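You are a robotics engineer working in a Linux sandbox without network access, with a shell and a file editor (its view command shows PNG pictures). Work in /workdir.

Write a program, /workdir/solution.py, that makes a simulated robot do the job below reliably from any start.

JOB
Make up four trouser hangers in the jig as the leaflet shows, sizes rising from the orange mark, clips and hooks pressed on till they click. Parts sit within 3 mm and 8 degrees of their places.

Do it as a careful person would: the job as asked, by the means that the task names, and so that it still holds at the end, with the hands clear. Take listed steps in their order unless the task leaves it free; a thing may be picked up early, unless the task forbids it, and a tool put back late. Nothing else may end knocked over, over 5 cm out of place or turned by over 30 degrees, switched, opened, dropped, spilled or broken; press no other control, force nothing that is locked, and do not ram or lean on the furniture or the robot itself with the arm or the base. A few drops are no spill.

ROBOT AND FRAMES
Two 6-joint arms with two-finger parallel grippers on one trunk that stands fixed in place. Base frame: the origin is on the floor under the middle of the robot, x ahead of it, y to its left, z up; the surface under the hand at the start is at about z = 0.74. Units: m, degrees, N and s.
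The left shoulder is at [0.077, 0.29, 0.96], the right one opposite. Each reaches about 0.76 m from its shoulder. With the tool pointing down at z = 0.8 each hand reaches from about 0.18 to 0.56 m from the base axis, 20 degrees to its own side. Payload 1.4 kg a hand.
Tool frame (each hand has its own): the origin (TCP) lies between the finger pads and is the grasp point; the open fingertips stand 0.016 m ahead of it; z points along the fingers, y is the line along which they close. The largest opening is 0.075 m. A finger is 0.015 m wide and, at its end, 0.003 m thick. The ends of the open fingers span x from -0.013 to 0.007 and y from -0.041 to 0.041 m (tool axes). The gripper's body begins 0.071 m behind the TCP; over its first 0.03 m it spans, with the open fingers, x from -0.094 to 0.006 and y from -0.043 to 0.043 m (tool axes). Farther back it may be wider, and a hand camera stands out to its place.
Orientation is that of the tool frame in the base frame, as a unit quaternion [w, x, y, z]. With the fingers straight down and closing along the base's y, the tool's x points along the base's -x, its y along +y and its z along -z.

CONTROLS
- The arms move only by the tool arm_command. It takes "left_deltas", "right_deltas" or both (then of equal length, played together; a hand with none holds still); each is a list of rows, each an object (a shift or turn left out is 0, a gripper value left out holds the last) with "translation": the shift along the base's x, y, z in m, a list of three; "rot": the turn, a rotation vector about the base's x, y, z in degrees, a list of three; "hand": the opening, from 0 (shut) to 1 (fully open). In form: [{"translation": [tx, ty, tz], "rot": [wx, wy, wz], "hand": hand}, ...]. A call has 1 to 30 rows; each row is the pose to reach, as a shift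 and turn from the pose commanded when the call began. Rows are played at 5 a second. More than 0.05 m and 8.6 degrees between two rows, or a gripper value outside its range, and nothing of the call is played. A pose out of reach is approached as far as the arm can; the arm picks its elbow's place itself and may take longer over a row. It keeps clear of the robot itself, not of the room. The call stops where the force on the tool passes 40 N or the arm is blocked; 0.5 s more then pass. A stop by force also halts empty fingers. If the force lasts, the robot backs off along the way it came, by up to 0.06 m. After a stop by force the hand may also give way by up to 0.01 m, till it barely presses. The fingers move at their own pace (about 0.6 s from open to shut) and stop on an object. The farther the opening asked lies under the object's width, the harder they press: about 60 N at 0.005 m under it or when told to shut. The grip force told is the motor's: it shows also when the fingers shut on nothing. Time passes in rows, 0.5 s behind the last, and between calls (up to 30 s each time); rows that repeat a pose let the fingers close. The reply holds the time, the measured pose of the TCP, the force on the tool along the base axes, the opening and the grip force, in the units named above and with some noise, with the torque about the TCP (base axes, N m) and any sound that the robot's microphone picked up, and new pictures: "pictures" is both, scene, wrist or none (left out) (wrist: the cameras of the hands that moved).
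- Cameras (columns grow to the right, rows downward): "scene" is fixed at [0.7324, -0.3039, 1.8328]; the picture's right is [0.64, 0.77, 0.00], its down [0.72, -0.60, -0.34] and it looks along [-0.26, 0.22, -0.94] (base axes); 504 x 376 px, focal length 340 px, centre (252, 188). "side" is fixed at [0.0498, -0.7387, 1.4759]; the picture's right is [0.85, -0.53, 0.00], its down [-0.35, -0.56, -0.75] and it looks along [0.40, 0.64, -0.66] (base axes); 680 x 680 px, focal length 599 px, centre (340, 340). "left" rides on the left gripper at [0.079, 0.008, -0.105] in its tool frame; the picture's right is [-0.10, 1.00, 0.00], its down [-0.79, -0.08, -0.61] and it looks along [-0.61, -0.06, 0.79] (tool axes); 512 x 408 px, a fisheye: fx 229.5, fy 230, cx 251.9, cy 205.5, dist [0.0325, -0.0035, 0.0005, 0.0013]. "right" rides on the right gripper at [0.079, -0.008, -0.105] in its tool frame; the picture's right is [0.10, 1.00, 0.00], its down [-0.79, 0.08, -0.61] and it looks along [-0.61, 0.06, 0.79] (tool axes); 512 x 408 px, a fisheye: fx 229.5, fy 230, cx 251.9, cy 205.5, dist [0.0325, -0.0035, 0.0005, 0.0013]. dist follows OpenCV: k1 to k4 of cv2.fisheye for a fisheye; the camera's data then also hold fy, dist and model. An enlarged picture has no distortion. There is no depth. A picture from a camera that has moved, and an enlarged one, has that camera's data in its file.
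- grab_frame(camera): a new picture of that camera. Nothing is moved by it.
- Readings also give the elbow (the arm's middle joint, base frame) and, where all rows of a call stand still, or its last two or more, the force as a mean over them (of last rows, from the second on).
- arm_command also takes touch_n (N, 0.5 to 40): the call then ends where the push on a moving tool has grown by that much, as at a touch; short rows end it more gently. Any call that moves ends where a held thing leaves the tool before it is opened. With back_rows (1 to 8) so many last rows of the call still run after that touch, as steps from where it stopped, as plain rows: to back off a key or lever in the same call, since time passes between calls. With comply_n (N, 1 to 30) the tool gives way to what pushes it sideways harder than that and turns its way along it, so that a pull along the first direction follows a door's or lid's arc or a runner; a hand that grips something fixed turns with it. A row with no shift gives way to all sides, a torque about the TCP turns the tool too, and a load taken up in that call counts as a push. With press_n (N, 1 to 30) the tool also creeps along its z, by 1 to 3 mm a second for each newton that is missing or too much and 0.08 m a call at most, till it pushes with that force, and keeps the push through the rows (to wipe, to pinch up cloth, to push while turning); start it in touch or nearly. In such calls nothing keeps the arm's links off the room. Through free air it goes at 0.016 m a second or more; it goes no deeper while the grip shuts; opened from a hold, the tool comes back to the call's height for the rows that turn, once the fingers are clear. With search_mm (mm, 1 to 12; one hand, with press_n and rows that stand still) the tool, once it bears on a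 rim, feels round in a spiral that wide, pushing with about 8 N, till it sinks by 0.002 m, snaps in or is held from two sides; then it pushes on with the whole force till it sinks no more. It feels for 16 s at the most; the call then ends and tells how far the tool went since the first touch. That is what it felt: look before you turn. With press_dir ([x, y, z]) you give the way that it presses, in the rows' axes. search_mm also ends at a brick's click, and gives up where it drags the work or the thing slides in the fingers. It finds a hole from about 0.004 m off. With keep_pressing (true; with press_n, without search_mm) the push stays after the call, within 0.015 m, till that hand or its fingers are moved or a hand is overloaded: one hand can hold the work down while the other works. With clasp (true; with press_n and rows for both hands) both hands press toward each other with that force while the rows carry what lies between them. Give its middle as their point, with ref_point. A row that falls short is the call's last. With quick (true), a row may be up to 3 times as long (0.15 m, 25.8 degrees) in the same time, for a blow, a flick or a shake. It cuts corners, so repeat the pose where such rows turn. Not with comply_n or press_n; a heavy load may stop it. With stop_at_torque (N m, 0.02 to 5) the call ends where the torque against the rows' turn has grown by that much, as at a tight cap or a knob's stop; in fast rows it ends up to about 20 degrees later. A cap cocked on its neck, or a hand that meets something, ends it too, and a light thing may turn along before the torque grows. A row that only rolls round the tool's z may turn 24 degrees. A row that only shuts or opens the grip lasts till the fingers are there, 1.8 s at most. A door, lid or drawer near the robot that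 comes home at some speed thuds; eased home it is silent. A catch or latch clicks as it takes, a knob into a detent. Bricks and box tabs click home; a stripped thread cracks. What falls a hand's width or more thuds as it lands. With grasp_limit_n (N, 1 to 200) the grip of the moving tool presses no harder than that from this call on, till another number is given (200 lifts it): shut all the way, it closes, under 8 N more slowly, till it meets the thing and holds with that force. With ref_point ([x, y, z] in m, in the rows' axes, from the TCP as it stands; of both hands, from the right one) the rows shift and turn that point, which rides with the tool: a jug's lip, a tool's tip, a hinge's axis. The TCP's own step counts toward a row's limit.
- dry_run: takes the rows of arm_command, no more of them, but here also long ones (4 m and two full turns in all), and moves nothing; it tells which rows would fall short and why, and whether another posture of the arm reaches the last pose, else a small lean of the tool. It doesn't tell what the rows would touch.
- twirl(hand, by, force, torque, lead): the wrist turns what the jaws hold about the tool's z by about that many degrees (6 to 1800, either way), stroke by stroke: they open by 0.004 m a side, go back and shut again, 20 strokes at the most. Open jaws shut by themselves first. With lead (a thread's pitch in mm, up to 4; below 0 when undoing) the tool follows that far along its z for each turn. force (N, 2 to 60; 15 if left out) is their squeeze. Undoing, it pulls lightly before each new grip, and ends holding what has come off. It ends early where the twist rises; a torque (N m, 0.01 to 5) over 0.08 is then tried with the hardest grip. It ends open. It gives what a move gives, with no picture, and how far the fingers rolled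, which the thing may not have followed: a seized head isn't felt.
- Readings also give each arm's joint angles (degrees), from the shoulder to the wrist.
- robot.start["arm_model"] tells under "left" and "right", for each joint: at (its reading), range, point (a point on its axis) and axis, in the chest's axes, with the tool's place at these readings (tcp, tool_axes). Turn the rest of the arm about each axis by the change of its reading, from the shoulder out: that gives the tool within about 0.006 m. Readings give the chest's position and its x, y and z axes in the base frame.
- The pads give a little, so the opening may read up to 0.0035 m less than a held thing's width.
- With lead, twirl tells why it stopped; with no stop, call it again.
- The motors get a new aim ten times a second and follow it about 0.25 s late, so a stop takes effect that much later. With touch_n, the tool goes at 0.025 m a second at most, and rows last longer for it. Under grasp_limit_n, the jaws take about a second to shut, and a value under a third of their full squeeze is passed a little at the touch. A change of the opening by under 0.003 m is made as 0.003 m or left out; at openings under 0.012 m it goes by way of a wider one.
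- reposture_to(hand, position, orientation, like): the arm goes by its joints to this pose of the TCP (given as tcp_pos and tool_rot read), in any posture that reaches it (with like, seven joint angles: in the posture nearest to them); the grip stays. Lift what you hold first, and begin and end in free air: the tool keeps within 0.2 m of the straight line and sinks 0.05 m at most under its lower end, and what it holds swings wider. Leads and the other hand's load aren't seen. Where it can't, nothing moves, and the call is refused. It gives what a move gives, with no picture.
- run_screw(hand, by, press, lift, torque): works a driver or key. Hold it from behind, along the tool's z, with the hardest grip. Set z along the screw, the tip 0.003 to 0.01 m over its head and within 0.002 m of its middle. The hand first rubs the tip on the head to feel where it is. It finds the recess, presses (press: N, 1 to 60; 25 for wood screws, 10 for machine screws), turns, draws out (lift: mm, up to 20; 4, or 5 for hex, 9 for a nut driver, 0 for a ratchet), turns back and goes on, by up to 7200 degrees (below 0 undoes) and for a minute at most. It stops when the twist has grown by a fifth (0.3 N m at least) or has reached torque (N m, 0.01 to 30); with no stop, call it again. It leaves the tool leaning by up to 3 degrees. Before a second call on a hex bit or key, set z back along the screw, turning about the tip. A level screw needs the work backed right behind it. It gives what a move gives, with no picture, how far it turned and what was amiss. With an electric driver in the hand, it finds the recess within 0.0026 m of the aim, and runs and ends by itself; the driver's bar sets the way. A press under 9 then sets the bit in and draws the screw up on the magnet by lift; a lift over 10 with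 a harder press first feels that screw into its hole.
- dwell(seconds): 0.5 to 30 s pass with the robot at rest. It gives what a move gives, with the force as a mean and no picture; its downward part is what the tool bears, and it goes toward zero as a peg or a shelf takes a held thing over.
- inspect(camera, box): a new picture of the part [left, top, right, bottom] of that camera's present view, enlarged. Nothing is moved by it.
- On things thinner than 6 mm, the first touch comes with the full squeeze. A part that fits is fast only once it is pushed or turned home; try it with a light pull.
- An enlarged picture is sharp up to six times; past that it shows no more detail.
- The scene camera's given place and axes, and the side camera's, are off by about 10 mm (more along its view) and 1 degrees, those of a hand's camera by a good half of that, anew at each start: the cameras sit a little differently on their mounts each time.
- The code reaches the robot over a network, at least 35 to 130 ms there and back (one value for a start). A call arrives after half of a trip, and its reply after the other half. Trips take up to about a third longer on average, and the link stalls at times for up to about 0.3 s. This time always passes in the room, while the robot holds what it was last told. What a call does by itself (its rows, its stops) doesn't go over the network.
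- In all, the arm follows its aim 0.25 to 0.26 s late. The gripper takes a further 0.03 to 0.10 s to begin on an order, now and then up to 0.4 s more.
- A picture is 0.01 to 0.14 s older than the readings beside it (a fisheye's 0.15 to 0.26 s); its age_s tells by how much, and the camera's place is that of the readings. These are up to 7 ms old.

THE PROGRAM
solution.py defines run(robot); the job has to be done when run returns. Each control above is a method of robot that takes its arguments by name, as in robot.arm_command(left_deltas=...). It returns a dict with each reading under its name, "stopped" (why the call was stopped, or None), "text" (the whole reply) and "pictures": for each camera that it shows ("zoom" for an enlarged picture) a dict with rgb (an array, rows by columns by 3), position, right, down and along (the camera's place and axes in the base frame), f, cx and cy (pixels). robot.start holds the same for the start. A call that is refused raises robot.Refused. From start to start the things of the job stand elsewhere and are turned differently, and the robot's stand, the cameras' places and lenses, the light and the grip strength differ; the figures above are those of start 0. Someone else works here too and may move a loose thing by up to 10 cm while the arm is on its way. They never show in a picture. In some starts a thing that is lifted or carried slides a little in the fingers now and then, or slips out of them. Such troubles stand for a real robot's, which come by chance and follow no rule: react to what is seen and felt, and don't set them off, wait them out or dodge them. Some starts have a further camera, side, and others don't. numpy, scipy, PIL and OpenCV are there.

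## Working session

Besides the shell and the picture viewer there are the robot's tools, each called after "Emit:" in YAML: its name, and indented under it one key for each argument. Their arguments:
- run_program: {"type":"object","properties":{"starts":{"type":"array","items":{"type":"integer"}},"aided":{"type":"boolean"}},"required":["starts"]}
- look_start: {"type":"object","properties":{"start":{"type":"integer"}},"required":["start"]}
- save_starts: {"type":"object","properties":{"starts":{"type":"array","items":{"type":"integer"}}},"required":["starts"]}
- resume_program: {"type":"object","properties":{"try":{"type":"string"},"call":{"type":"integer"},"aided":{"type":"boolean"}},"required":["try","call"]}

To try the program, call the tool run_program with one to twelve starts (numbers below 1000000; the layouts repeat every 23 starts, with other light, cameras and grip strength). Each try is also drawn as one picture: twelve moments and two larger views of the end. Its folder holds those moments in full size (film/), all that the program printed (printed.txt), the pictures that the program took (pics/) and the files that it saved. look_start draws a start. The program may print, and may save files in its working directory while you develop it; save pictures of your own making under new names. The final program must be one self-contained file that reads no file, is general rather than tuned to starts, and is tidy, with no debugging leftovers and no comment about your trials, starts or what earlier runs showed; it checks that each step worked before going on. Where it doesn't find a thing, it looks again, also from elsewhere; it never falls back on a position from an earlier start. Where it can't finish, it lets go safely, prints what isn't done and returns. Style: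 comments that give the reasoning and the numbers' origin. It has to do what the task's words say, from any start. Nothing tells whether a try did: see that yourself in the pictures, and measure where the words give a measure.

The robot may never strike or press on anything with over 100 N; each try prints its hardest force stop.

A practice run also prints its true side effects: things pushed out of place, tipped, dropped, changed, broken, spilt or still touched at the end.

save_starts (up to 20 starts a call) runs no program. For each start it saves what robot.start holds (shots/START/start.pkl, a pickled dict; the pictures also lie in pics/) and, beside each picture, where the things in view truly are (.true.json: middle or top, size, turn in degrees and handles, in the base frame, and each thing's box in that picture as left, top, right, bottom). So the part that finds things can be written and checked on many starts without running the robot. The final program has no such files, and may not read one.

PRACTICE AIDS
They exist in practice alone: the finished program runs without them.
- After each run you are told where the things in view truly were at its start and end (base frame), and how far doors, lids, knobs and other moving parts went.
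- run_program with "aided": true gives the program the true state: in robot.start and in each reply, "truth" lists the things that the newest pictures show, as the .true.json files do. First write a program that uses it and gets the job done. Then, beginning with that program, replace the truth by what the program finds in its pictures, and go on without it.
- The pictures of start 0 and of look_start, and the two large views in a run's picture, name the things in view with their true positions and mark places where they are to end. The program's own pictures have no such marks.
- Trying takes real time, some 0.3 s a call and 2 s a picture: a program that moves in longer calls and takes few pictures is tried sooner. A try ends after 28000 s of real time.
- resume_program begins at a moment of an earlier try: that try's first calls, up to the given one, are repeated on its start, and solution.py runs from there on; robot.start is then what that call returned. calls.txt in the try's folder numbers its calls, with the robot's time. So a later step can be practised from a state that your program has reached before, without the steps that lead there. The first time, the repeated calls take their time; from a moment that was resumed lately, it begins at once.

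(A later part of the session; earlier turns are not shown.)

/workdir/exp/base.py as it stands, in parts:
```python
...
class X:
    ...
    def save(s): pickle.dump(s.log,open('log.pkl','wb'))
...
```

Emit:
run_program:
  starts: [299,301,303,305,309,310,311,312,313,315,320,321]

```text
start 299: the program ran to its end; ended at 1591 s after 940 calls; force stops 0; side effects: none; picture: runs/047_start299/film.png
truly, at the start (base frame, m): hanger bar middle [0.385, 0.255, 0.768], turned -90.0 degrees; yellow size marker middle [0.651, -0.236, 0.757], turned 93.0 degrees; hanger bar middle [0.437, 0.255, 0.768], turned -90.0 degrees; green size marker middle [0.318, -0.187, 0.75], turned 100.0 degrees; hanger bar middle [0.489, 0.255, 0.768], turned -90.0 degrees; blue size marker middle [0.564, -0.311, 0.757], turned -67.0 degrees; hanger bar middle [0.348, 0.313, 0.768], turned 91.0 degrees; red size marker middle [0.679, -0.193, 0.757], turned -35.0 degrees; trouser clip middle [0.53, -0.216, 0.758], turned -116.0 degrees; trouser clip middle [0.651, -0.463, 0.757], turned -43.0 degrees; swivel hook middle [0.609, 0.203, 0.755], turned -144.0 degrees; trouser clip middle [0.331, -0.029, 0.755], turned 53.0 degrees; trouser clip middle [0.52, -0.341, 0.758], turned -49.0 degrees; swivel hook middle [0.349, 0.099, 0.755], turned -13.0 degrees; trouser clip middle [0.417, -0.46, 0.757], turned -170.0 degrees; trouser clip middle [0.439, -0.319, 0.758], turned 173.0 degrees
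truly, at the end (base frame, m): hanger bar middle [0.439, -0.035, 0.808], turned -90.0 degrees; yellow size marker middle [0.439, -0.036, 0.818], turned 94.0 degrees; hanger bar middle [0.5, -0.036, 0.808], turned -90.0 degrees; green size marker middle [0.5, -0.036, 0.818], turned 132.0 degrees; hanger bar middle [0.56, -0.036, 0.808], turned -90.0 degrees; blue size marker middle [0.559, -0.036, 0.818], turned 22.0 degrees; hanger bar middle [0.62, -0.036, 0.808], turned 90.0 degrees; red size marker middle [0.619, -0.036, 0.818], turned -36.0 degrees; trouser clip middle [0.56, -0.111, 0.795], turned -90.0 degrees; trouser clip middle [0.439, -0.11, 0.795], turned 90.0 degrees; swivel hook middle [0.5, -0.036, 0.86], turned -89.0 degrees; trouser clip middle [0.5, -0.111, 0.795], turned 90.0 degrees; trouser clip middle [0.62, 0.039, 0.795], turned -90.0 degrees; swivel hook middle [0.56, -0.036, 0.86], turned -90.0 degrees; trouser clip middle [0.44, 0.04, 0.795], turned -90.0 degrees; trouser clip middle [0.5, 0.039, 0.795], turned -90.0 degrees
Four hangers are made up.

start 301: the program ran to its end; ended at 2036 s after 1062 calls; force stops 1, the hardest at 40 N; side effects: none; picture: runs/047_start301/film.png
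truly, at the start (base frame, m): hanger bar middle [0.385, 0.305, 0.768], turned -90.0 degrees; yellow size marker middle [0.54, -0.278, 0.757], turned 50.0 degrees; hanger bar middle [0.719, 0.244, 0.75], turned 86.0 degrees; green size marker middle [0.528, -0.323, 0.757], turned -86.0 degrees; hanger bar middle [0.489, 0.305, 0.768], turned -90.0 degrees; blue size marker middle [0.36, -0.192, 0.757], turned 8.0 degrees; hanger bar middle [0.541, 0.305, 0.768], turned -90.0 degrees; red size marker middle [0.641, -0.205, 0.757], turned 115.0 degrees; trouser clip middle [0.364, -0.051, 0.758], turned 99.0 degrees; trouser clip middle [0.683, -0.083, 0.757], turned 81.0 degrees; swivel hook middle [0.68, 0.424, 0.751], turned -62.0 degrees; trouser clip middle [0.338, -0.302, 0.757], turned -107.0 degrees; trouser clip middle [0.628, -0.296, 0.758], turned -54.0 degrees; swivel hook middle [0.422, 0.322, 0.755], turned 16.0 degrees; trouser clip middle [0.54, -0.176, 0.758], turned -112.0 degrees; trouser clip middle [0.351, -0.377, 0.758], turned 104.0 degrees
truly, at the end (base frame, m): hanger bar middle [0.56, 0.015, 0.808], turned -90.0 degrees; yellow size marker middle [0.439, 0.015, 0.818], turned 60.0 degrees; hanger bar middle [0.439, 0.015, 0.808], turned -90.0 degrees; green size marker middle [0.498, 0.015, 0.818], turned -6.0 degrees; hanger bar middle [0.619, 0.015, 0.808], turned -90.0 degrees; blue size marker middle [0.559, 0.014, 0.818], turned 0.0 degrees; hanger bar middle [0.499, 0.016, 0.808], turned -90.0 degrees; red size marker middle [0.62, 0.015, 0.818], turned 142.0 degrees; trouser clip middle [0.499, 0.091, 0.795], turned -90.0 degrees; trouser clip middle [0.499, -0.059, 0.795], turned 92.0 degrees; swivel hook middle [0.499, 0.015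, 0.86], turned -89.0 degrees; trouser clip middle [0.619, -0.06, 0.795], turned -90.0 degrees; trouser clip middle [0.439, 0.09, 0.795], turned -90.0 degrees; swivel hook middle [0.439, 0.015, 0.86], turned -89.0 degrees; trouser clip middle [0.439, -0.06, 0.795], turned -90.0 degrees; trouser clip middle [0.619, 0.09, 0.795], turned -90.0 degrees
Setback: no hand can take a clip as it lies.
Setback: no hand can take a clip as it lies.
Setback: the hand did not get to its grasp.
Setback: the fingers did not close on the part as planned.
Setback: the fingers did not close on the part as planned.
Setback: the fingers did not close on the part as planned.
Setback: the fingers did not close on the part as planned.
Setback: a clip is not where it was.
Setback: the fingers did not close on the part as planned.
Setback: a clip has turned in the fingers.
Setback: a clip has turned in the fingers.
Four hangers are made up.

start 303: the program ran to its end; ended at 1720 s after 987 calls; force stops 3, the hardest at 40 N; side effects: none; picture: runs/047_start303/film.png
truly, at the start (base frame, m): hanger bar middle [0.254, 0.186, 0.75], turned 78.0 degrees; yellow size marker middle [0.431, -0.326, 0.757], turned 54.0 degrees; hanger bar middle [0.387, 0.255, 0.768], turned -90.0 degrees; green size marker middle [0.443, -0.21, 0.757], turned -117.0 degrees; hanger bar middle [0.439, 0.255, 0.768], turned -90.0 degrees; blue size marker middle [0.321, -0.221, 0.757], turned -115.0 degrees; hanger bar middle [0.491, 0.255, 0.768], turned -90.0 degrees; red size marker middle [0.324, -0.276, 0.757], turned -162.0 degrees; trouser clip middle [0.473, -0.336, 0.758], turned 97.0 degrees; trouser clip middle [0.598, -0.374, 0.758], turned 171.0 degrees; swivel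 hook middle [0.64, 0.317, 0.749], turned -11.0 degrees; trouser clip middle [0.322, -0.407, 0.758], turned 161.0 degrees; trouser clip middle [0.414, -0.254, 0.758], turned -111.0 degrees; swivel hook middle [0.343, 0.34, 0.756], turned -47.0 degrees; trouser clip middle [0.524, -0.389, 0.758], turned -18.0 degrees; trouser clip middle [0.586, -0.278, 0.758], turned 10.0 degrees
truly, at the end (base frame, m): hanger bar middle [0.389, -0.035, 0.808], turned -90.0 degrees; yellow size marker middle [0.389, -0.034, 0.818], turned 86.0 degrees; hanger bar middle [0.45, -0.035, 0.808], turned -90.0 degrees; green size marker middle [0.45, -0.036, 0.818], turned -117.0 degrees; hanger bar middle [0.569, -0.035, 0.808], turned -90.0 degrees; blue size marker middle [0.509, -0.035, 0.818], turned -54.0 degrees; hanger bar middle [0.509, -0.035, 0.808], turned -90.0 degrees; red size marker middle [0.569, -0.035, 0.818], turned -111.0 degrees; trouser clip middle [0.569, 0.04, 0.795], turned 90.0 degrees; trouser clip middle [0.389, -0.11, 0.795], turned -90.0 degrees; swivel hook middle [0.389, -0.035, 0.86], turned -90.0 degrees; trouser clip middle [0.509, -0.11, 0.795], turned -90.0 degrees; trouser clip middle [0.45, -0.11, 0.795], turned -90.0 degrees; swivel hook middle [0.569, -0.035, 0.86], turned -88.0 degrees; trouser clip middle [0.509, 0.04, 0.795], turned -90.0 degrees; trouser clip middle [0.569, -0.11, 0.795], turned 90.0 degrees
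Setback: the fingers did not close on the part as planned.
Setback: the fingers did not close on the part as planned.
Setback: a clip is hard to see.
Setback: there is no free path.
Setback: the part is not seen in the other hand.
Four hangers are made up.

start 305: the program ran to its end; ended at 1385 s after 824 calls; force stops 0; side effects: none; picture: runs/047_start305/film.png
truly, at the start (base frame, m): hanger bar middle [0.285, 0.255, 0.768], turned -90.0 degrees; yellow size marker middle [0.259, -0.343, 0.757], turned -11.0 degrees; hanger bar middle [0.23, 0.255, 0.759], turned 90.0 degrees; green size marker middle [0.262, -0.072, 0.757], turned 76.0 degrees; hanger bar middle [0.389, 0.255, 0.768], turned -90.0 degrees; blue size marker middle [0.347, -0.453, 0.757], turned 135.0 degrees; hanger bar middle [0.441, 0.255, 0.768], turned -90.0 degrees; red size marker middle [0.357, -0.24, 0.757], turned 67.0 degrees; trouser clip middle [0.332, -0.295, 0.758], turned 157.0 degrees; trouser clip middle [0.261, 0.049, 0.758], turned -109.0 degrees; swivel hook middle [0.478, 0.132, 0.755], turned -50.0 degrees; trouser clip middle [0.223, -0.285, 0.753], turned -169.0 degrees; trouser clip middle [0.231, -0.418, 0.755], turned 133.0 degrees; swivel hook middle [0.586, 0.141, 0.749], turned -164.0 degrees; trouser clip middle [0.447, -0.311, 0.758], turned -170.0 degrees; trouser clip middle [0.404, -0.236, 0.758], turned 132.0 degrees
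truly, at the end (base frame, m): hanger bar middle [0.4, -0.035, 0.808], turned -90.0 degrees; yellow size marker middle [0.339, -0.034, 0.818], turned -9.0 degrees; hanger bar middle [0.339, -0.035, 0.808], turned -90.0 degrees; green size marker middle [0.4, -0.035, 0.818], turned 79.0 degrees; hanger bar middle [0.52, -0.036, 0.808], turned -90.0 degrees; blue size marker middle [0.46, -0.036, 0.818], turned 148.0 degrees; hanger bar middle [0.459, -0.036, 0.808], turned -90.0 degrees; red size marker middle [0.521, -0.035, 0.818], turned 131.0 degrees; trouser clip middle [0.459, 0.039, 0.795], turned -90.0 degrees; trouser clip middle [0.399, -0.11, 0.795], turned 90.0 degrees; swivel hook middle [0.459, -0.036, 0.86], turned -91.0 degrees; trouser clip middle [0.339, -0.11, 0.795], turned -90.0 degrees; trouser clip middle [0.459, -0.111, 0.795], turned 90.0 degrees; swivel hook middle [0.339, -0.035, 0.86], turned -90.0 degrees; trouser clip middle [0.52, 0.039, 0.795], turned -90.0 degrees; trouser clip middle [0.4, 0.04, 0.795], turned -91.0 degrees
Setback: a red marker is not where it was.
Four hangers are made up.

start 309: the program ran to its end; ended at 1663 s after 961 calls; force stops 0; side effects: none; picture: runs/047_start309/film.png
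truly, at the start (base frame, m): hanger bar middle [0.294, 0.245, 0.768], turned 76.0 degrees; yellow size marker middle [0.279, -0.098, 0.752], turned 25.0 degrees; hanger bar middle [0.627, 0.309, 0.768], turned 83.0 degrees; green size marker middle [0.332, -0.11, 0.757], turned 35.0 degrees; hanger bar middle [0.439, 0.305, 0.768], turned -90.0 degrees; blue size marker middle [0.533, -0.307, 0.757], turned -120.0 degrees; hanger bar middle [0.491, 0.305, 0.768], turned -90.0 degrees; red size marker middle [0.35, -0.262, 0.757], turned -88.0 degrees; trouser clip middle [0.493, -0.232, 0.758], turned 121.0 degrees; trouser clip middle [0.289, -0.162, 0.757], turned -59.0 degrees; swivel hook middle [0.548, 0.222, 0.755], turned -78.0 degrees; trouser clip middle [0.462, -0.397, 0.758], turned 30.0 degrees; trouser clip middle [0.294, -0.045, 0.758], turned -160.0 degrees; swivel hook middle [0.64, -0.002, 0.752], turned 103.0 degrees; trouser clip middle [0.403, -0.406, 0.757], turned 23.0 degrees; trouser clip middle [0.459, -0.307, 0.758], turned -86.0 degrees
truly, at the end (base frame, m): hanger bar middle [0.51, 0.016, 0.808], turned 90.0 degrees; yellow size marker middle [0.389, 0.015, 0.818], turned -168.0 degrees; hanger bar middle [0.389, 0.016, 0.808], turned 90.0 degrees; green size marker middle [0.45, 0.016, 0.818], turned -27.0 degrees; hanger bar middle [0.57, 0.015, 0.808], turned -90.0 degrees; blue size marker middle [0.51, 0.016, 0.818], turned -10.0 degrees; hanger bar middle [0.45, 0.015, 0.808], turned -90.0 degrees; red size marker middle [0.57, 0.015, 0.818], turned 5.0 degrees; trouser clip middle [0.57, 0.09, 0.795], turned 90.0 degrees; trouser clip middle [0.51, -0.059, 0.795], turned 90.0 degrees; swivel hook middle [0.389, 0.016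, 0.86], turned -90.0 degrees; trouser clip middle [0.389, -0.059, 0.795], turned -90.0 degrees; trouser clip middle [0.51, 0.091, 0.795], turned -90.0 degrees; swivel hook middle [0.57, 0.015, 0.86], turned -89.0 degrees; trouser clip middle [0.45, 0.09, 0.795], turned -90.0 degrees; trouser clip middle [0.389, 0.091, 0.795], turned -90.0 degrees
Setback: a red marker has turned in the fingers.
Setback: the green marker is not seen in its seat.
Setback: a hook had to be let go anyhow.
Four hangers are made up.

start 310: the program ran to its end; ended at 1615 s after 985 calls; force stops 0; side effects: none; picture: runs/047_start310/film.png
truly, at the start (base frame, m): hanger bar middle [0.285, 0.305, 0.768], turned -90.0 degrees; yellow size marker middle [0.437, -0.391, 0.757], turned 5.0 degrees; hanger bar middle [0.337, 0.305, 0.768], turned -90.0 degrees; green size marker middle [0.576, -0.042, 0.757], turned -105.0 degrees; hanger bar middle [0.389, 0.305, 0.768], turned -90.0 degrees; blue size marker middle [0.341, -0.282, 0.757], turned 177.0 degrees; hanger bar middle [0.441, 0.305, 0.768], turned -90.0 degrees; red size marker middle [0.529, -0.217, 0.757], turned -122.0 degrees; trouser clip middle [0.28, -0.045, 0.758], turned -144.0 degrees; trouser clip middle [0.272, -0.149, 0.758], turned 88.0 degrees; swivel hook middle [0.575, 0.269, 0.751], turned -148.0 degrees; trouser clip middle [0.262, -0.289, 0.758], turned -179.0 degrees; trouser clip middle [0.415, -0.161, 0.758], turned -165.0 degrees; swivel hook middle [0.229, 0.288, 0.749], turned 133.0 degrees; trouser clip middle [0.404, -0.273, 0.758], turned 121.0 degrees; trouser clip middle [0.527, -0.382, 0.758], turned 106.0 degrees
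truly, at the end (base frame, m): hanger bar middle [0.34, 0.016, 0.808], turned -90.0 degrees; yellow size marker middle [0.339, 0.015, 0.818], turned 1.0 degrees; hanger bar middle [0.519, 0.016, 0.808], turned -90.0 degrees; green size marker middle [0.399, 0.015, 0.818], turned -105.0 degrees; hanger bar middle [0.46, 0.015, 0.808], turned -90.0 degrees; blue size marker middle [0.459, 0.014, 0.818], turned -72.0 degrees; hanger bar middle [0.399, 0.016, 0.808], turned -90.0 degrees; red size marker middle [0.519, 0.015, 0.818], turned -166.0 degrees; trouser clip middle [0.519, -0.059, 0.795], turned -90.0 degrees; trouser clip middle [0.399, -0.059, 0.795], turned -90.0 degrees; swivel hook middle [0.34, 0.015, 0.86], turned -93.0 degrees; trouser clip middle [0.46, -0.06, 0.795], turned -90.0 degrees; trouser clip middle [0.399, 0.091, 0.795], turned -90.0 degrees; swivel hook middle [0.519, 0.015, 0.86], turned -90.0 degrees; trouser clip middle [0.519, 0.091, 0.795], turned -90.0 degrees; trouser clip middle [0.46, 0.09, 0.795], turned -90.0 degrees
Setback: the right arm was stopped (stopped in row 7 (right hand): the held thing left the tool; the commanded pose is now the measured one).
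Setback: the right arm was stopped (stopped in row 5 (right hand): the held thing left the tool; the commanded pose is now the measured one).
Setback: the fingers did not close on the part as planned.
Four hangers are made up.

start 311: the program ran to its end; ended at 1716 s after 1133 calls; force stops 0; side effects: none; picture: runs/047_start311/film.png
truly, at the start (base frame, m): hanger bar middle [0.335, 0.355, 0.768], turned -90.0 degrees; yellow size marker middle [0.609, -0.341, 0.757], turned -119.0 degrees; hanger bar middle [0.387, 0.355, 0.768], turned -90.0 degrees; green size marker middle [0.361, -0.1, 0.757], turned 106.0 degrees; hanger bar middle [0.439, 0.355, 0.768], turned -90.0 degrees; blue size marker middle [0.566, -0.341, 0.757], turned -169.0 degrees; hanger bar middle [0.64, 0.234, 0.759], turned -90.0 degrees; red size marker middle [0.46, -0.239, 0.757], turned 108.0 degrees; trouser clip middle [0.286, -0.121, 0.756], turned -73.0 degrees; trouser clip middle [0.407, -0.361, 0.758], turned -93.0 degrees; swivel hook middle [0.565, 0.24, 0.755], turned -95.0 degrees; trouser clip middle [0.622, -0.096, 0.758], turned 175.0 degrees; trouser clip middle [0.379, -0.246, 0.758], turned 85.0 degrees; swivel hook middle [0.581, 0.464, 0.755], turned -32.0 degrees; trouser clip middle [0.574, -0.194, 0.758], turned -20.0 degrees; trouser clip middle [0.48, -0.348, 0.758], turned 143.0 degrees
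truly, at the end (base frame, m): hanger bar middle [0.51, 0.066, 0.808], turned -90.0 degrees; yellow size marker middle [0.388, 0.065, 0.818], turned -90.0 degrees; hanger bar middle [0.569, 0.066, 0.808], turned -90.0 degrees; green size marker middle [0.45, 0.066, 0.818], turned 135.0 degrees; hanger bar middle [0.449, 0.065, 0.808], turned -90.0 degrees; blue size marker middle [0.51, 0.066, 0.818], turned -62.0 degrees; hanger bar middle [0.389, 0.065, 0.808], turned -90.0 degrees; red size marker middle [0.568, 0.066, 0.818], turned 50.0 degrees; trouser clip middle [0.449, -0.01, 0.795], turned 90.0 degrees; trouser clip middle [0.449, 0.14, 0.795], turned -90.0 degrees; swivel hook middle [0.389, 0.064, 0.86], turned -91.0 degrees; trouser clip middle [0.389, -0.01, 0.795], turned -90.0 degrees; trouser clip middle [0.51, 0.141, 0.795], turned -90.0 degrees; swivel hook middle [0.449, 0.065, 0.86], turned -90.0 degrees; trouser clip middle [0.389, 0.14, 0.795], turned -90.0 degrees; trouser clip middle [0.569, 0.141, 0.795], turned -90.0 degrees
Setback: a bar is hard to see.
Setback: a hook has turned in the fingers.
Setback: the right arm was stopped (stopped in row 6 (right hand): the held thing left the tool; the commanded pose is now the measured one).
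Setback: the part is not seen in the other hand.
Setback: the part is not seen in the other hand.
Setback: the part is not seen in the other hand.
Setback: a pin is not seen over its hole.
Four hangers are made up.

start 312: the program ran to its end; ended at 1609 s after 933 calls; force stops 0; side effects: none; picture: runs/047_start312/film.png
truly, at the start (base frame, m): hanger bar middle [0.385, 0.305, 0.768], turned -90.0 degrees; yellow size marker middle [0.516, -0.346, 0.757], turned 127.0 degrees; hanger bar middle [0.437, 0.305, 0.768], turned -90.0 degrees; green size marker middle [0.534, -0.292, 0.757], turned 31.0 degrees; hanger bar middle [0.489, 0.305, 0.768], turned -90.0 degrees; blue size marker middle [0.651, -0.273, 0.757], turned 176.0 degrees; hanger bar middle [0.303, 0.113, 0.75], turned 86.0 degrees; red size marker middle [0.549, -0.188, 0.757], turned 7.0 degrees; trouser clip middle [0.546, -0.253, 0.758], turned 7.0 degrees; trouser clip middle [0.494, -0.149, 0.758], turned 170.0 degrees; swivel hook middle [0.686, 0.433, 0.75], turned 34.0 degrees; trouser clip middle [0.361, -0.038, 0.758], turned -37.0 degrees; trouser clip middle [0.671, -0.404, 0.757], turned 114.0 degrees; swivel hook middle [0.659, 0.363, 0.755], turned -110.0 degrees; trouser clip middle [0.359, -0.266, 0.758], turned -29.0 degrees; trouser clip middle [0.345, -0.381, 0.757], turned -100.0 degrees
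truly, at the end (base frame, m): hanger bar middle [0.56, 0.016, 0.808], turned -90.0 degrees; yellow size marker middle [0.44, 0.015, 0.818], turned 156.0 degrees; hanger bar middle [0.62, 0.015, 0.808], turned -90.0 degrees; green size marker middle [0.5, 0.015, 0.818], turned -10.0 degrees; hanger bar middle [0.5, 0.015, 0.808], turned -90.0 degrees; blue size marker middle [0.56, 0.016, 0.818], turned -154.0 degrees; hanger bar middle [0.44, 0.015, 0.808], turned 90.0 degrees; red size marker middle [0.619, 0.015, 0.818], turned -50.0 degrees; trouser clip middle [0.44, 0.09, 0.795], turned -90.0 degrees; trouser clip middle [0.5, -0.06, 0.795], turned 90.0 degrees; swivel hook middle [0.5, 0.015, 0.86], turned -90.0 degrees; trouser clip middle [0.5, 0.09, 0.795], turned -90.0 degrees; trouser clip middle [0.56, -0.059, 0.795], turned 90.0 degrees; swivel hook middle [0.62, 0.015, 0.86], turned -90.0 degrees; trouser clip middle [0.62, -0.06, 0.795], turned -90.0 degrees; trouser clip middle [0.56, 0.091, 0.795], turned -90.0 degrees
Setback: there is no free path.
Four hangers are made up.

start 313: the program ran to its end; ended at 1557 s after 931 calls; force stops 0; side effects: none; picture: runs/047_start313/film.png
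truly, at the start (base frame, m): hanger bar middle [0.295, 0.236, 0.768], turned 92.0 degrees; yellow size marker middle [0.5, -0.293, 0.757], turned -53.0 degrees; hanger bar middle [0.387, 0.305, 0.768], turned -90.0 degrees; green size marker middle [0.476, -0.244, 0.757], turned -45.0 degrees; hanger bar middle [0.439, 0.305, 0.768], turned -90.0 degrees; blue size marker middle [0.387, -0.233, 0.757], turned -32.0 degrees; hanger bar middle [0.491, 0.305, 0.768], turned -90.0 degrees; red size marker middle [0.402, -0.179, 0.757], turned 52.0 degrees; trouser clip middle [0.62, -0.243, 0.758], turned -80.0 degrees; trouser clip middle [0.316, -0.065, 0.758], turned 27.0 degrees; swivel hook middle [0.569, 0.429, 0.754], turned -127.0 degrees; trouser clip middle [0.618, -0.174, 0.758], turned -10.0 degrees; trouser clip middle [0.596, -0.369, 0.758], turned -91.0 degrees; swivel hook middle [0.581, 0.371, 0.755], turned -60.0 degrees; trouser clip middle [0.513, -0.175, 0.758], turned -47.0 degrees; trouser clip middle [0.275, -0.118, 0.754], turned 41.0 degrees
truly, at the end (base frame, m): hanger bar middle [0.389, 0.016, 0.808], turned 90.0 degrees; yellow size marker middle [0.389, 0.015, 0.818], turned 18.0 degrees; hanger bar middle [0.449, 0.015, 0.808], turned -90.0 degrees; green size marker middle [0.449, 0.014, 0.818], turned 93.0 degrees; hanger bar middle [0.57, 0.014, 0.808], turned -90.0 degrees; blue size marker middle [0.51, 0.016, 0.818], turned 76.0 degrees; hanger bar middle [0.509, 0.016, 0.808], turned -90.0 degrees; red size marker middle [0.57, 0.014, 0.818], turned 51.0 degrees; trouser clip middle [0.389, 0.091, 0.795], turned -90.0 degrees; trouser clip middle [0.509, 0.091, 0.795], turned -90.0 degrees; swivel hook middle [0.389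, 0.015, 0.86], turned -90.0 degrees; trouser clip middle [0.389, -0.059, 0.795], turned -90.0 degrees; trouser clip middle [0.449, 0.09, 0.795], turned -90.0 degrees; swivel hook middle [0.509, 0.015, 0.86], turned -91.0 degrees; trouser clip middle [0.57, 0.089, 0.795], turned -90.0 degrees; trouser clip middle [0.509, -0.059, 0.795], turned -90.0 degrees
Four hangers are made up.

start 315: the program ran to its end; ended at 1627 s after 982 calls; force stops 0; side effects: none; picture: runs/047_start315/film.png
truly, at the start (base frame, m): hanger bar middle [0.265, 0.266, 0.768], turned 96.0 degrees; yellow size marker middle [0.327, -0.195, 0.757], turned -99.0 degrees; hanger bar middle [0.599, 0.316, 0.75], turned 88.0 degrees; green size marker middle [0.579, -0.154, 0.757], turned 112.0 degrees; hanger bar middle [0.389, 0.305, 0.768], turned -90.0 degrees; blue size marker middle [0.546, -0.236, 0.757], turned 34.0 degrees; hanger bar middle [0.441, 0.305, 0.768], turned -90.0 degrees; red size marker middle [0.454, -0.158, 0.757], turned -164.0 degrees; trouser clip middle [0.433, -0.213, 0.758], turned 67.0 degrees; trouser clip middle [0.271, -0.047, 0.758], turned -91.0 degrees; swivel hook middle [0.333, 0.199, 0.755], turned -51.0 degrees; trouser clip middle [0.427, -0.336, 0.758], turned 104.0 degrees; trouser clip middle [0.292, -0.411, 0.757], turned 171.0 degrees; swivel hook middle [0.521, 0.177, 0.755], turned -102.0 degrees; trouser clip middle [0.529, -0.368, 0.758], turned 125.0 degrees; trouser clip middle [0.223, -0.103, 0.753], turned 106.0 degrees
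truly, at the end (base frame, m): hanger bar middle [0.4, 0.015, 0.808], turned 90.0 degrees; yellow size marker middle [0.339, 0.015, 0.818], turned -97.0 degrees; hanger bar middle [0.339, 0.015, 0.808], turned -90.0 degrees; green size marker middle [0.4, 0.015, 0.818], turned 113.0 degrees; hanger bar middle [0.52, 0.015, 0.808], turned -90.0 degrees; blue size marker middle [0.46, 0.015, 0.818], turned 114.0 degrees; hanger bar middle [0.46, 0.015, 0.808], turned -90.0 degrees; red size marker middle [0.521, 0.015, 0.818], turned -125.0 degrees; trouser clip middle [0.339, 0.09, 0.795], turned -90.0 degrees; trouser clip middle [0.4, -0.06, 0.795], turned 90.0 degrees; swivel hook middle [0.46, 0.015, 0.86], turned -90.0 degrees; trouser clip middle [0.46, 0.09, 0.795], turned -90.0 degrees; trouser clip middle [0.4, 0.09, 0.795], turned -90.0 degrees; swivel hook middle [0.339, 0.014, 0.86], turned -91.0 degrees; trouser clip middle [0.52, -0.06, 0.795], turned 90.0 degrees; trouser clip middle [0.52, 0.09, 0.795], turned -90.0 degrees
Setback: the left arm was stopped (stopped in row 5 (left hand): the held thing left the tool; the commanded pose is now the measured one).
Setback: the fingers did not close on the part as planned.
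Setback: the fingers did not close on the part as planned.
Four hangers are made up.

start 320: the program ran to its end; ended at 1536 s after 870 calls; force stops 0; side effects: none; picture: runs/047_start320/film.png
truly, at the start (base frame, m): hanger bar middle [0.335, 0.255, 0.768], turned -90.0 degrees; yellow size marker middle [0.566, -0.323, 0.757], turned -68.0 degrees; hanger bar middle [0.387, 0.255, 0.768], turned -90.0 degrees; green size marker middle [0.471, -0.474, 0.753], turned -39.0 degrees; hanger bar middle [0.439, 0.255, 0.768], turned -90.0 degrees; blue size marker middle [0.305, -0.304, 0.757], turned -164.0 degrees; hanger bar middle [0.491, 0.255, 0.768], turned -90.0 degrees; red size marker middle [0.628, -0.07, 0.757], turned 101.0 degrees; trouser clip middle [0.487, -0.395, 0.758], turned 163.0 degrees; trouser clip middle [0.37, -0.193, 0.758], turned -119.0 degrees; swivel hook middle [0.641, 0.346, 0.75], turned -143.0 degrees; trouser clip middle [0.399, -0.243, 0.758], turned 29.0 degrees; trouser clip middle [0.344, -0.387, 0.758], turned -83.0 degrees; swivel hook middle [0.608, 0.286, 0.755], turned 34.0 degrees; trouser clip middle [0.306, -0.366, 0.757], turned -78.0 degrees; trouser clip middle [0.502, -0.305, 0.758], turned -142.0 degrees
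truly, at the end (base frame, m): hanger bar middle [0.39, -0.035, 0.808], turned -90.0 degrees; yellow size marker middle [0.389, -0.035, 0.818], turned -66.0 degrees; hanger bar middle [0.449, -0.035, 0.808], turned -90.0 degrees; green size marker middle [0.45, -0.036, 0.818], turned 49.0 degrees; hanger bar middle [0.51, -0.035, 0.808], turned -90.0 degrees; blue size marker middle [0.51, -0.036, 0.818], turned 144.0 degrees; hanger bar middle [0.57, -0.035, 0.808], turned -90.0 degrees; red size marker middle [0.57, -0.036, 0.818], turned -180.0 degrees; trouser clip middle [0.57, 0.04, 0.795], turned -90.0 degrees; trouser clip middle [0.449, -0.11, 0.795], turned -90.0 degrees; swivel hook middle [0.449, -0.035, 0.86], turned -90.0 degrees; trouser clip middle [0.57, -0.11, 0.795], turned 90.0 degrees; trouser clip middle [0.449, 0.04, 0.795], turned -90.0 degrees; swivel hook middle [0.51, -0.035, 0.86], turned -90.0 degrees; trouser clip middle [0.39, 0.04, 0.795], turned -90.0 degrees; trouser clip middle [0.51, -0.11, 0.795], turned -90.0 degrees
Setback: the right arm was stopped (stopped in row 12 (right hand): the held thing left the tool; the commanded pose is now the measured one).
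Setback: a clip is not where it was.
Setback: there is no free path.
Four hangers are made up.

start 321: the program ran to its end; ended at 1503 s after 931 calls; force stops 0; side effects: none; picture: runs/047_start321/film.png
truly, at the start (base frame, m): hanger bar middle [0.291, 0.314, 0.768], turned 93.0 degrees; yellow size marker middle [0.629, -0.045, 0.757], turned -179.0 degrees; hanger bar middle [0.387, 0.255, 0.768], turned -90.0 degrees; green size marker middle [0.498, -0.284, 0.757], turned 92.0 degrees; hanger bar middle [0.439, 0.255, 0.768], turned -90.0 degrees; blue size marker middle [0.548, -0.475, 0.753], turned 146.0 degrees; hanger bar middle [0.526, 0.334, 0.768], turned 84.0 degrees; red size marker middle [0.601, -0.276, 0.757], turned -25.0 degrees; trouser clip middle [0.331, -0.19, 0.758], turned 71.0 degrees; trouser clip middle [0.316, -0.039, 0.758], turned 164.0 degrees; swivel hook middle [0.555, 0.181, 0.755], turned -48.0 degrees; trouser clip middle [0.481, -0.361, 0.758], turned 19.0 degrees; trouser clip middle [0.505, -0.214, 0.758], turned 35.0 degrees; swivel hook middle [0.492, 0.141, 0.755], turned 12.0 degrees; trouser clip middle [0.283, -0.402, 0.756], turned 45.0 degrees; trouser clip middle [0.627, -0.402, 0.757], turned 93.0 degrees
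truly, at the end (base frame, m): hanger bar middle [0.386, -0.032, 0.808], turned 90.0 degrees; yellow size marker middle [0.385, -0.033, 0.818], turned -179.0 degrees; hanger bar middle [0.446, -0.033, 0.808], turned -90.0 degrees; green size marker middle [0.446, -0.033, 0.818], turned 92.0 degrees; hanger bar middle [0.566, -0.035, 0.808], turned -90.0 degrees; blue size marker middle [0.506, -0.033, 0.818], turned -115.0 degrees; hanger bar middle [0.506, -0.033, 0.808], turned 89.0 degrees; red size marker middle [0.566, -0.036, 0.818], turned -44.0 degrees; trouser clip middle [0.566, -0.11, 0.795], turned 90.0 degrees; trouser clip middle [0.567, 0.04, 0.795], turned -90.0 degrees; swivel hook middle [0.446, -0.034, 0.86], turned -90.0 degrees; trouser clip middle [0.447, 0.042, 0.795], turned -90.0 degrees; trouser clip middle [0.507, 0.042, 0.795], turned -91.0 degrees; swivel hook middle [0.566, -0.035, 0.86], turned -90.0 degrees; trouser clip middle [0.505, -0.108, 0.795], turned 89.0 degrees; trouser clip middle [0.387, 0.043, 0.795], turned -90.0 degrees
Setback: a clip is not where it was.
Setback: the board has slid.
Four hangers are made up.
```

```bash
cd /workdir; cp solution.py solution_run047.py; ls runs/047_start299 runs/047_start299/film; python3 -c "
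from PIL import Image
import glob
for f in sorted(glob.glob('runs/047_start299/film/*'))[-4:]+['runs/047_start299/film.png']: print(f, Image.open(f).size)"
```

```text
runs/047_start299:
calls.txt
film
film.png
pics
printed.txt
solution.py

runs/047_start299/film:
00_0s.png
01_59s.png
02_97s.png
03_172s.png
04_268s.png
05_370s.png
06_567s.png
07_739s.png
08_910s.png
09_1121s.png
10_1309s.png
11_1591s.png
runs/047_start299/film/08_910s.png (640, 400)
runs/047_start299/film/09_1121s.png (640, 400)
runs/047_start299/film/10_1309s.png (640, 400)
runs/047_start299/film/11_1591s.png (640, 400)
runs/047_start299/film.png (1280, 1000)
```

View /workdir/runs/047_start321/film.png

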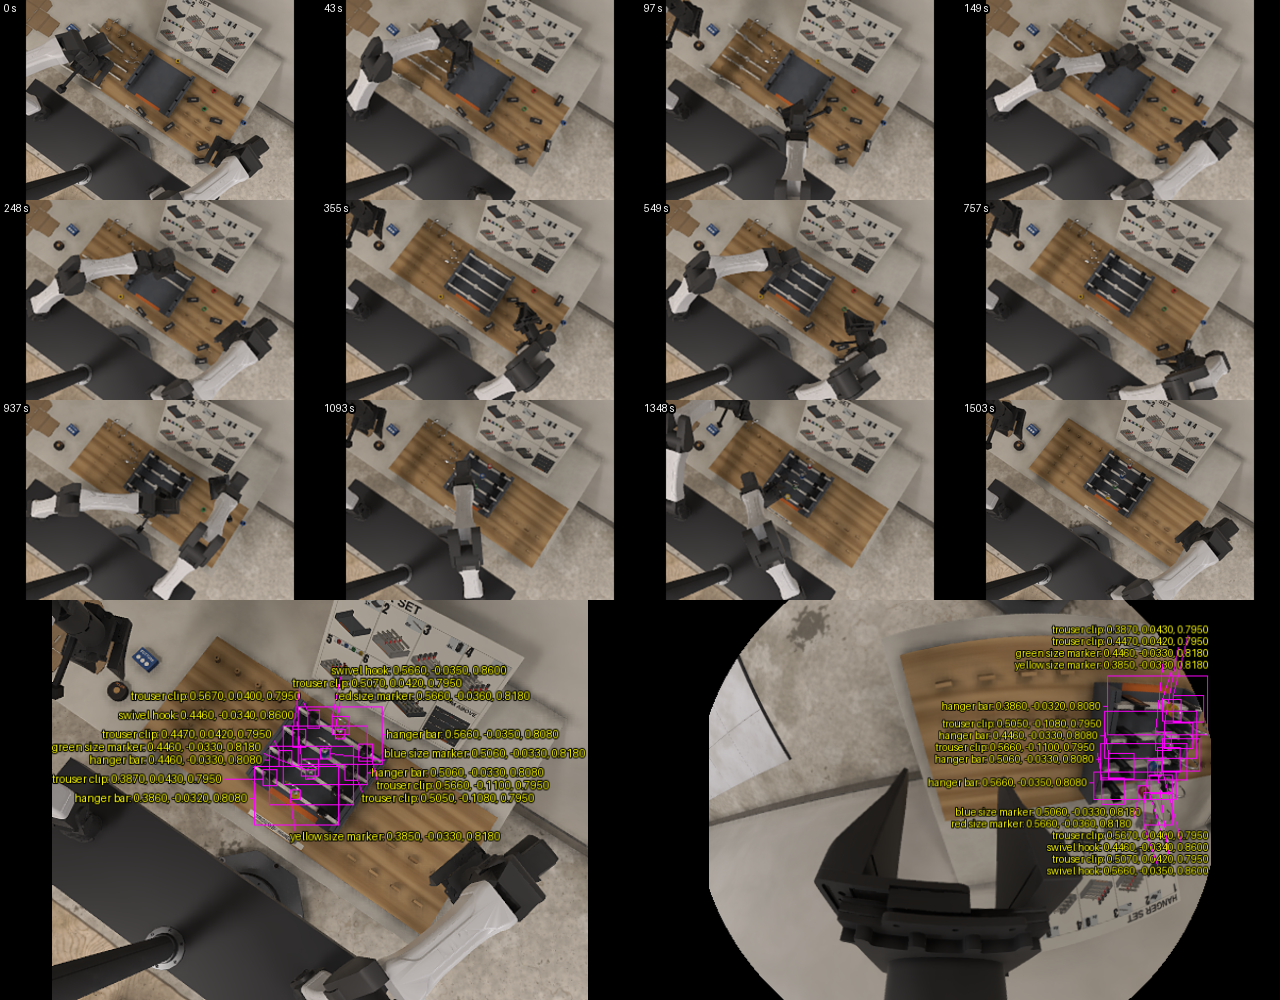

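```bash
cd /workdir && ls runs/047_start299/pics | tail -6; ls runs/047_start299/pics | wc -l; python3 - <<'EOF'
from PIL import Image, ImageDraw
import glob
runs=sorted(glob.glob('runs/047_start*'))
for part in range(2):
    sheet=Image.new('RGB',(3*560,2*560))
    for i,r in enumerate(runs[6*part:6*part+6]):
        fs=sorted(glob.glob(r+'/pics/*.png')+glob.glob(r+'/pics/*.jpg'), key=lambda f:int(f.split('/')[-1].split('_')[0]))
        im=Image.open(fs[-2]).convert('RGB'); s=555/max(im.size); im=im.resize((int(im.width*s),int(im.height*s)),Image.LANCZOS)
        ImageDraw.Draw(im).text((4,4),r[-3:]+' '+fs[-2].split('/')[-1],fill=(255,255,0))
        sheet.paste(im,(560*(i%3),560*(i//3)))
    sheet.save(f'view/end{part}.png')
EOF
```

```text
995_zoom.json
995_zoom.png
997_zoom.json
997_zoom.png
999_zoom.json
999_zoom.png
450
```

```bash
cd /workdir && cmp solution.py runs/047_start299/solution.py && echo same && ls -la view/end*.png
```

```text
same
-rw-r--r-- 1 agent agent 2547626 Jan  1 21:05 view/end0.png
-rw-r--r-- 1 agent agent 2562867 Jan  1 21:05 view/end1.png
```

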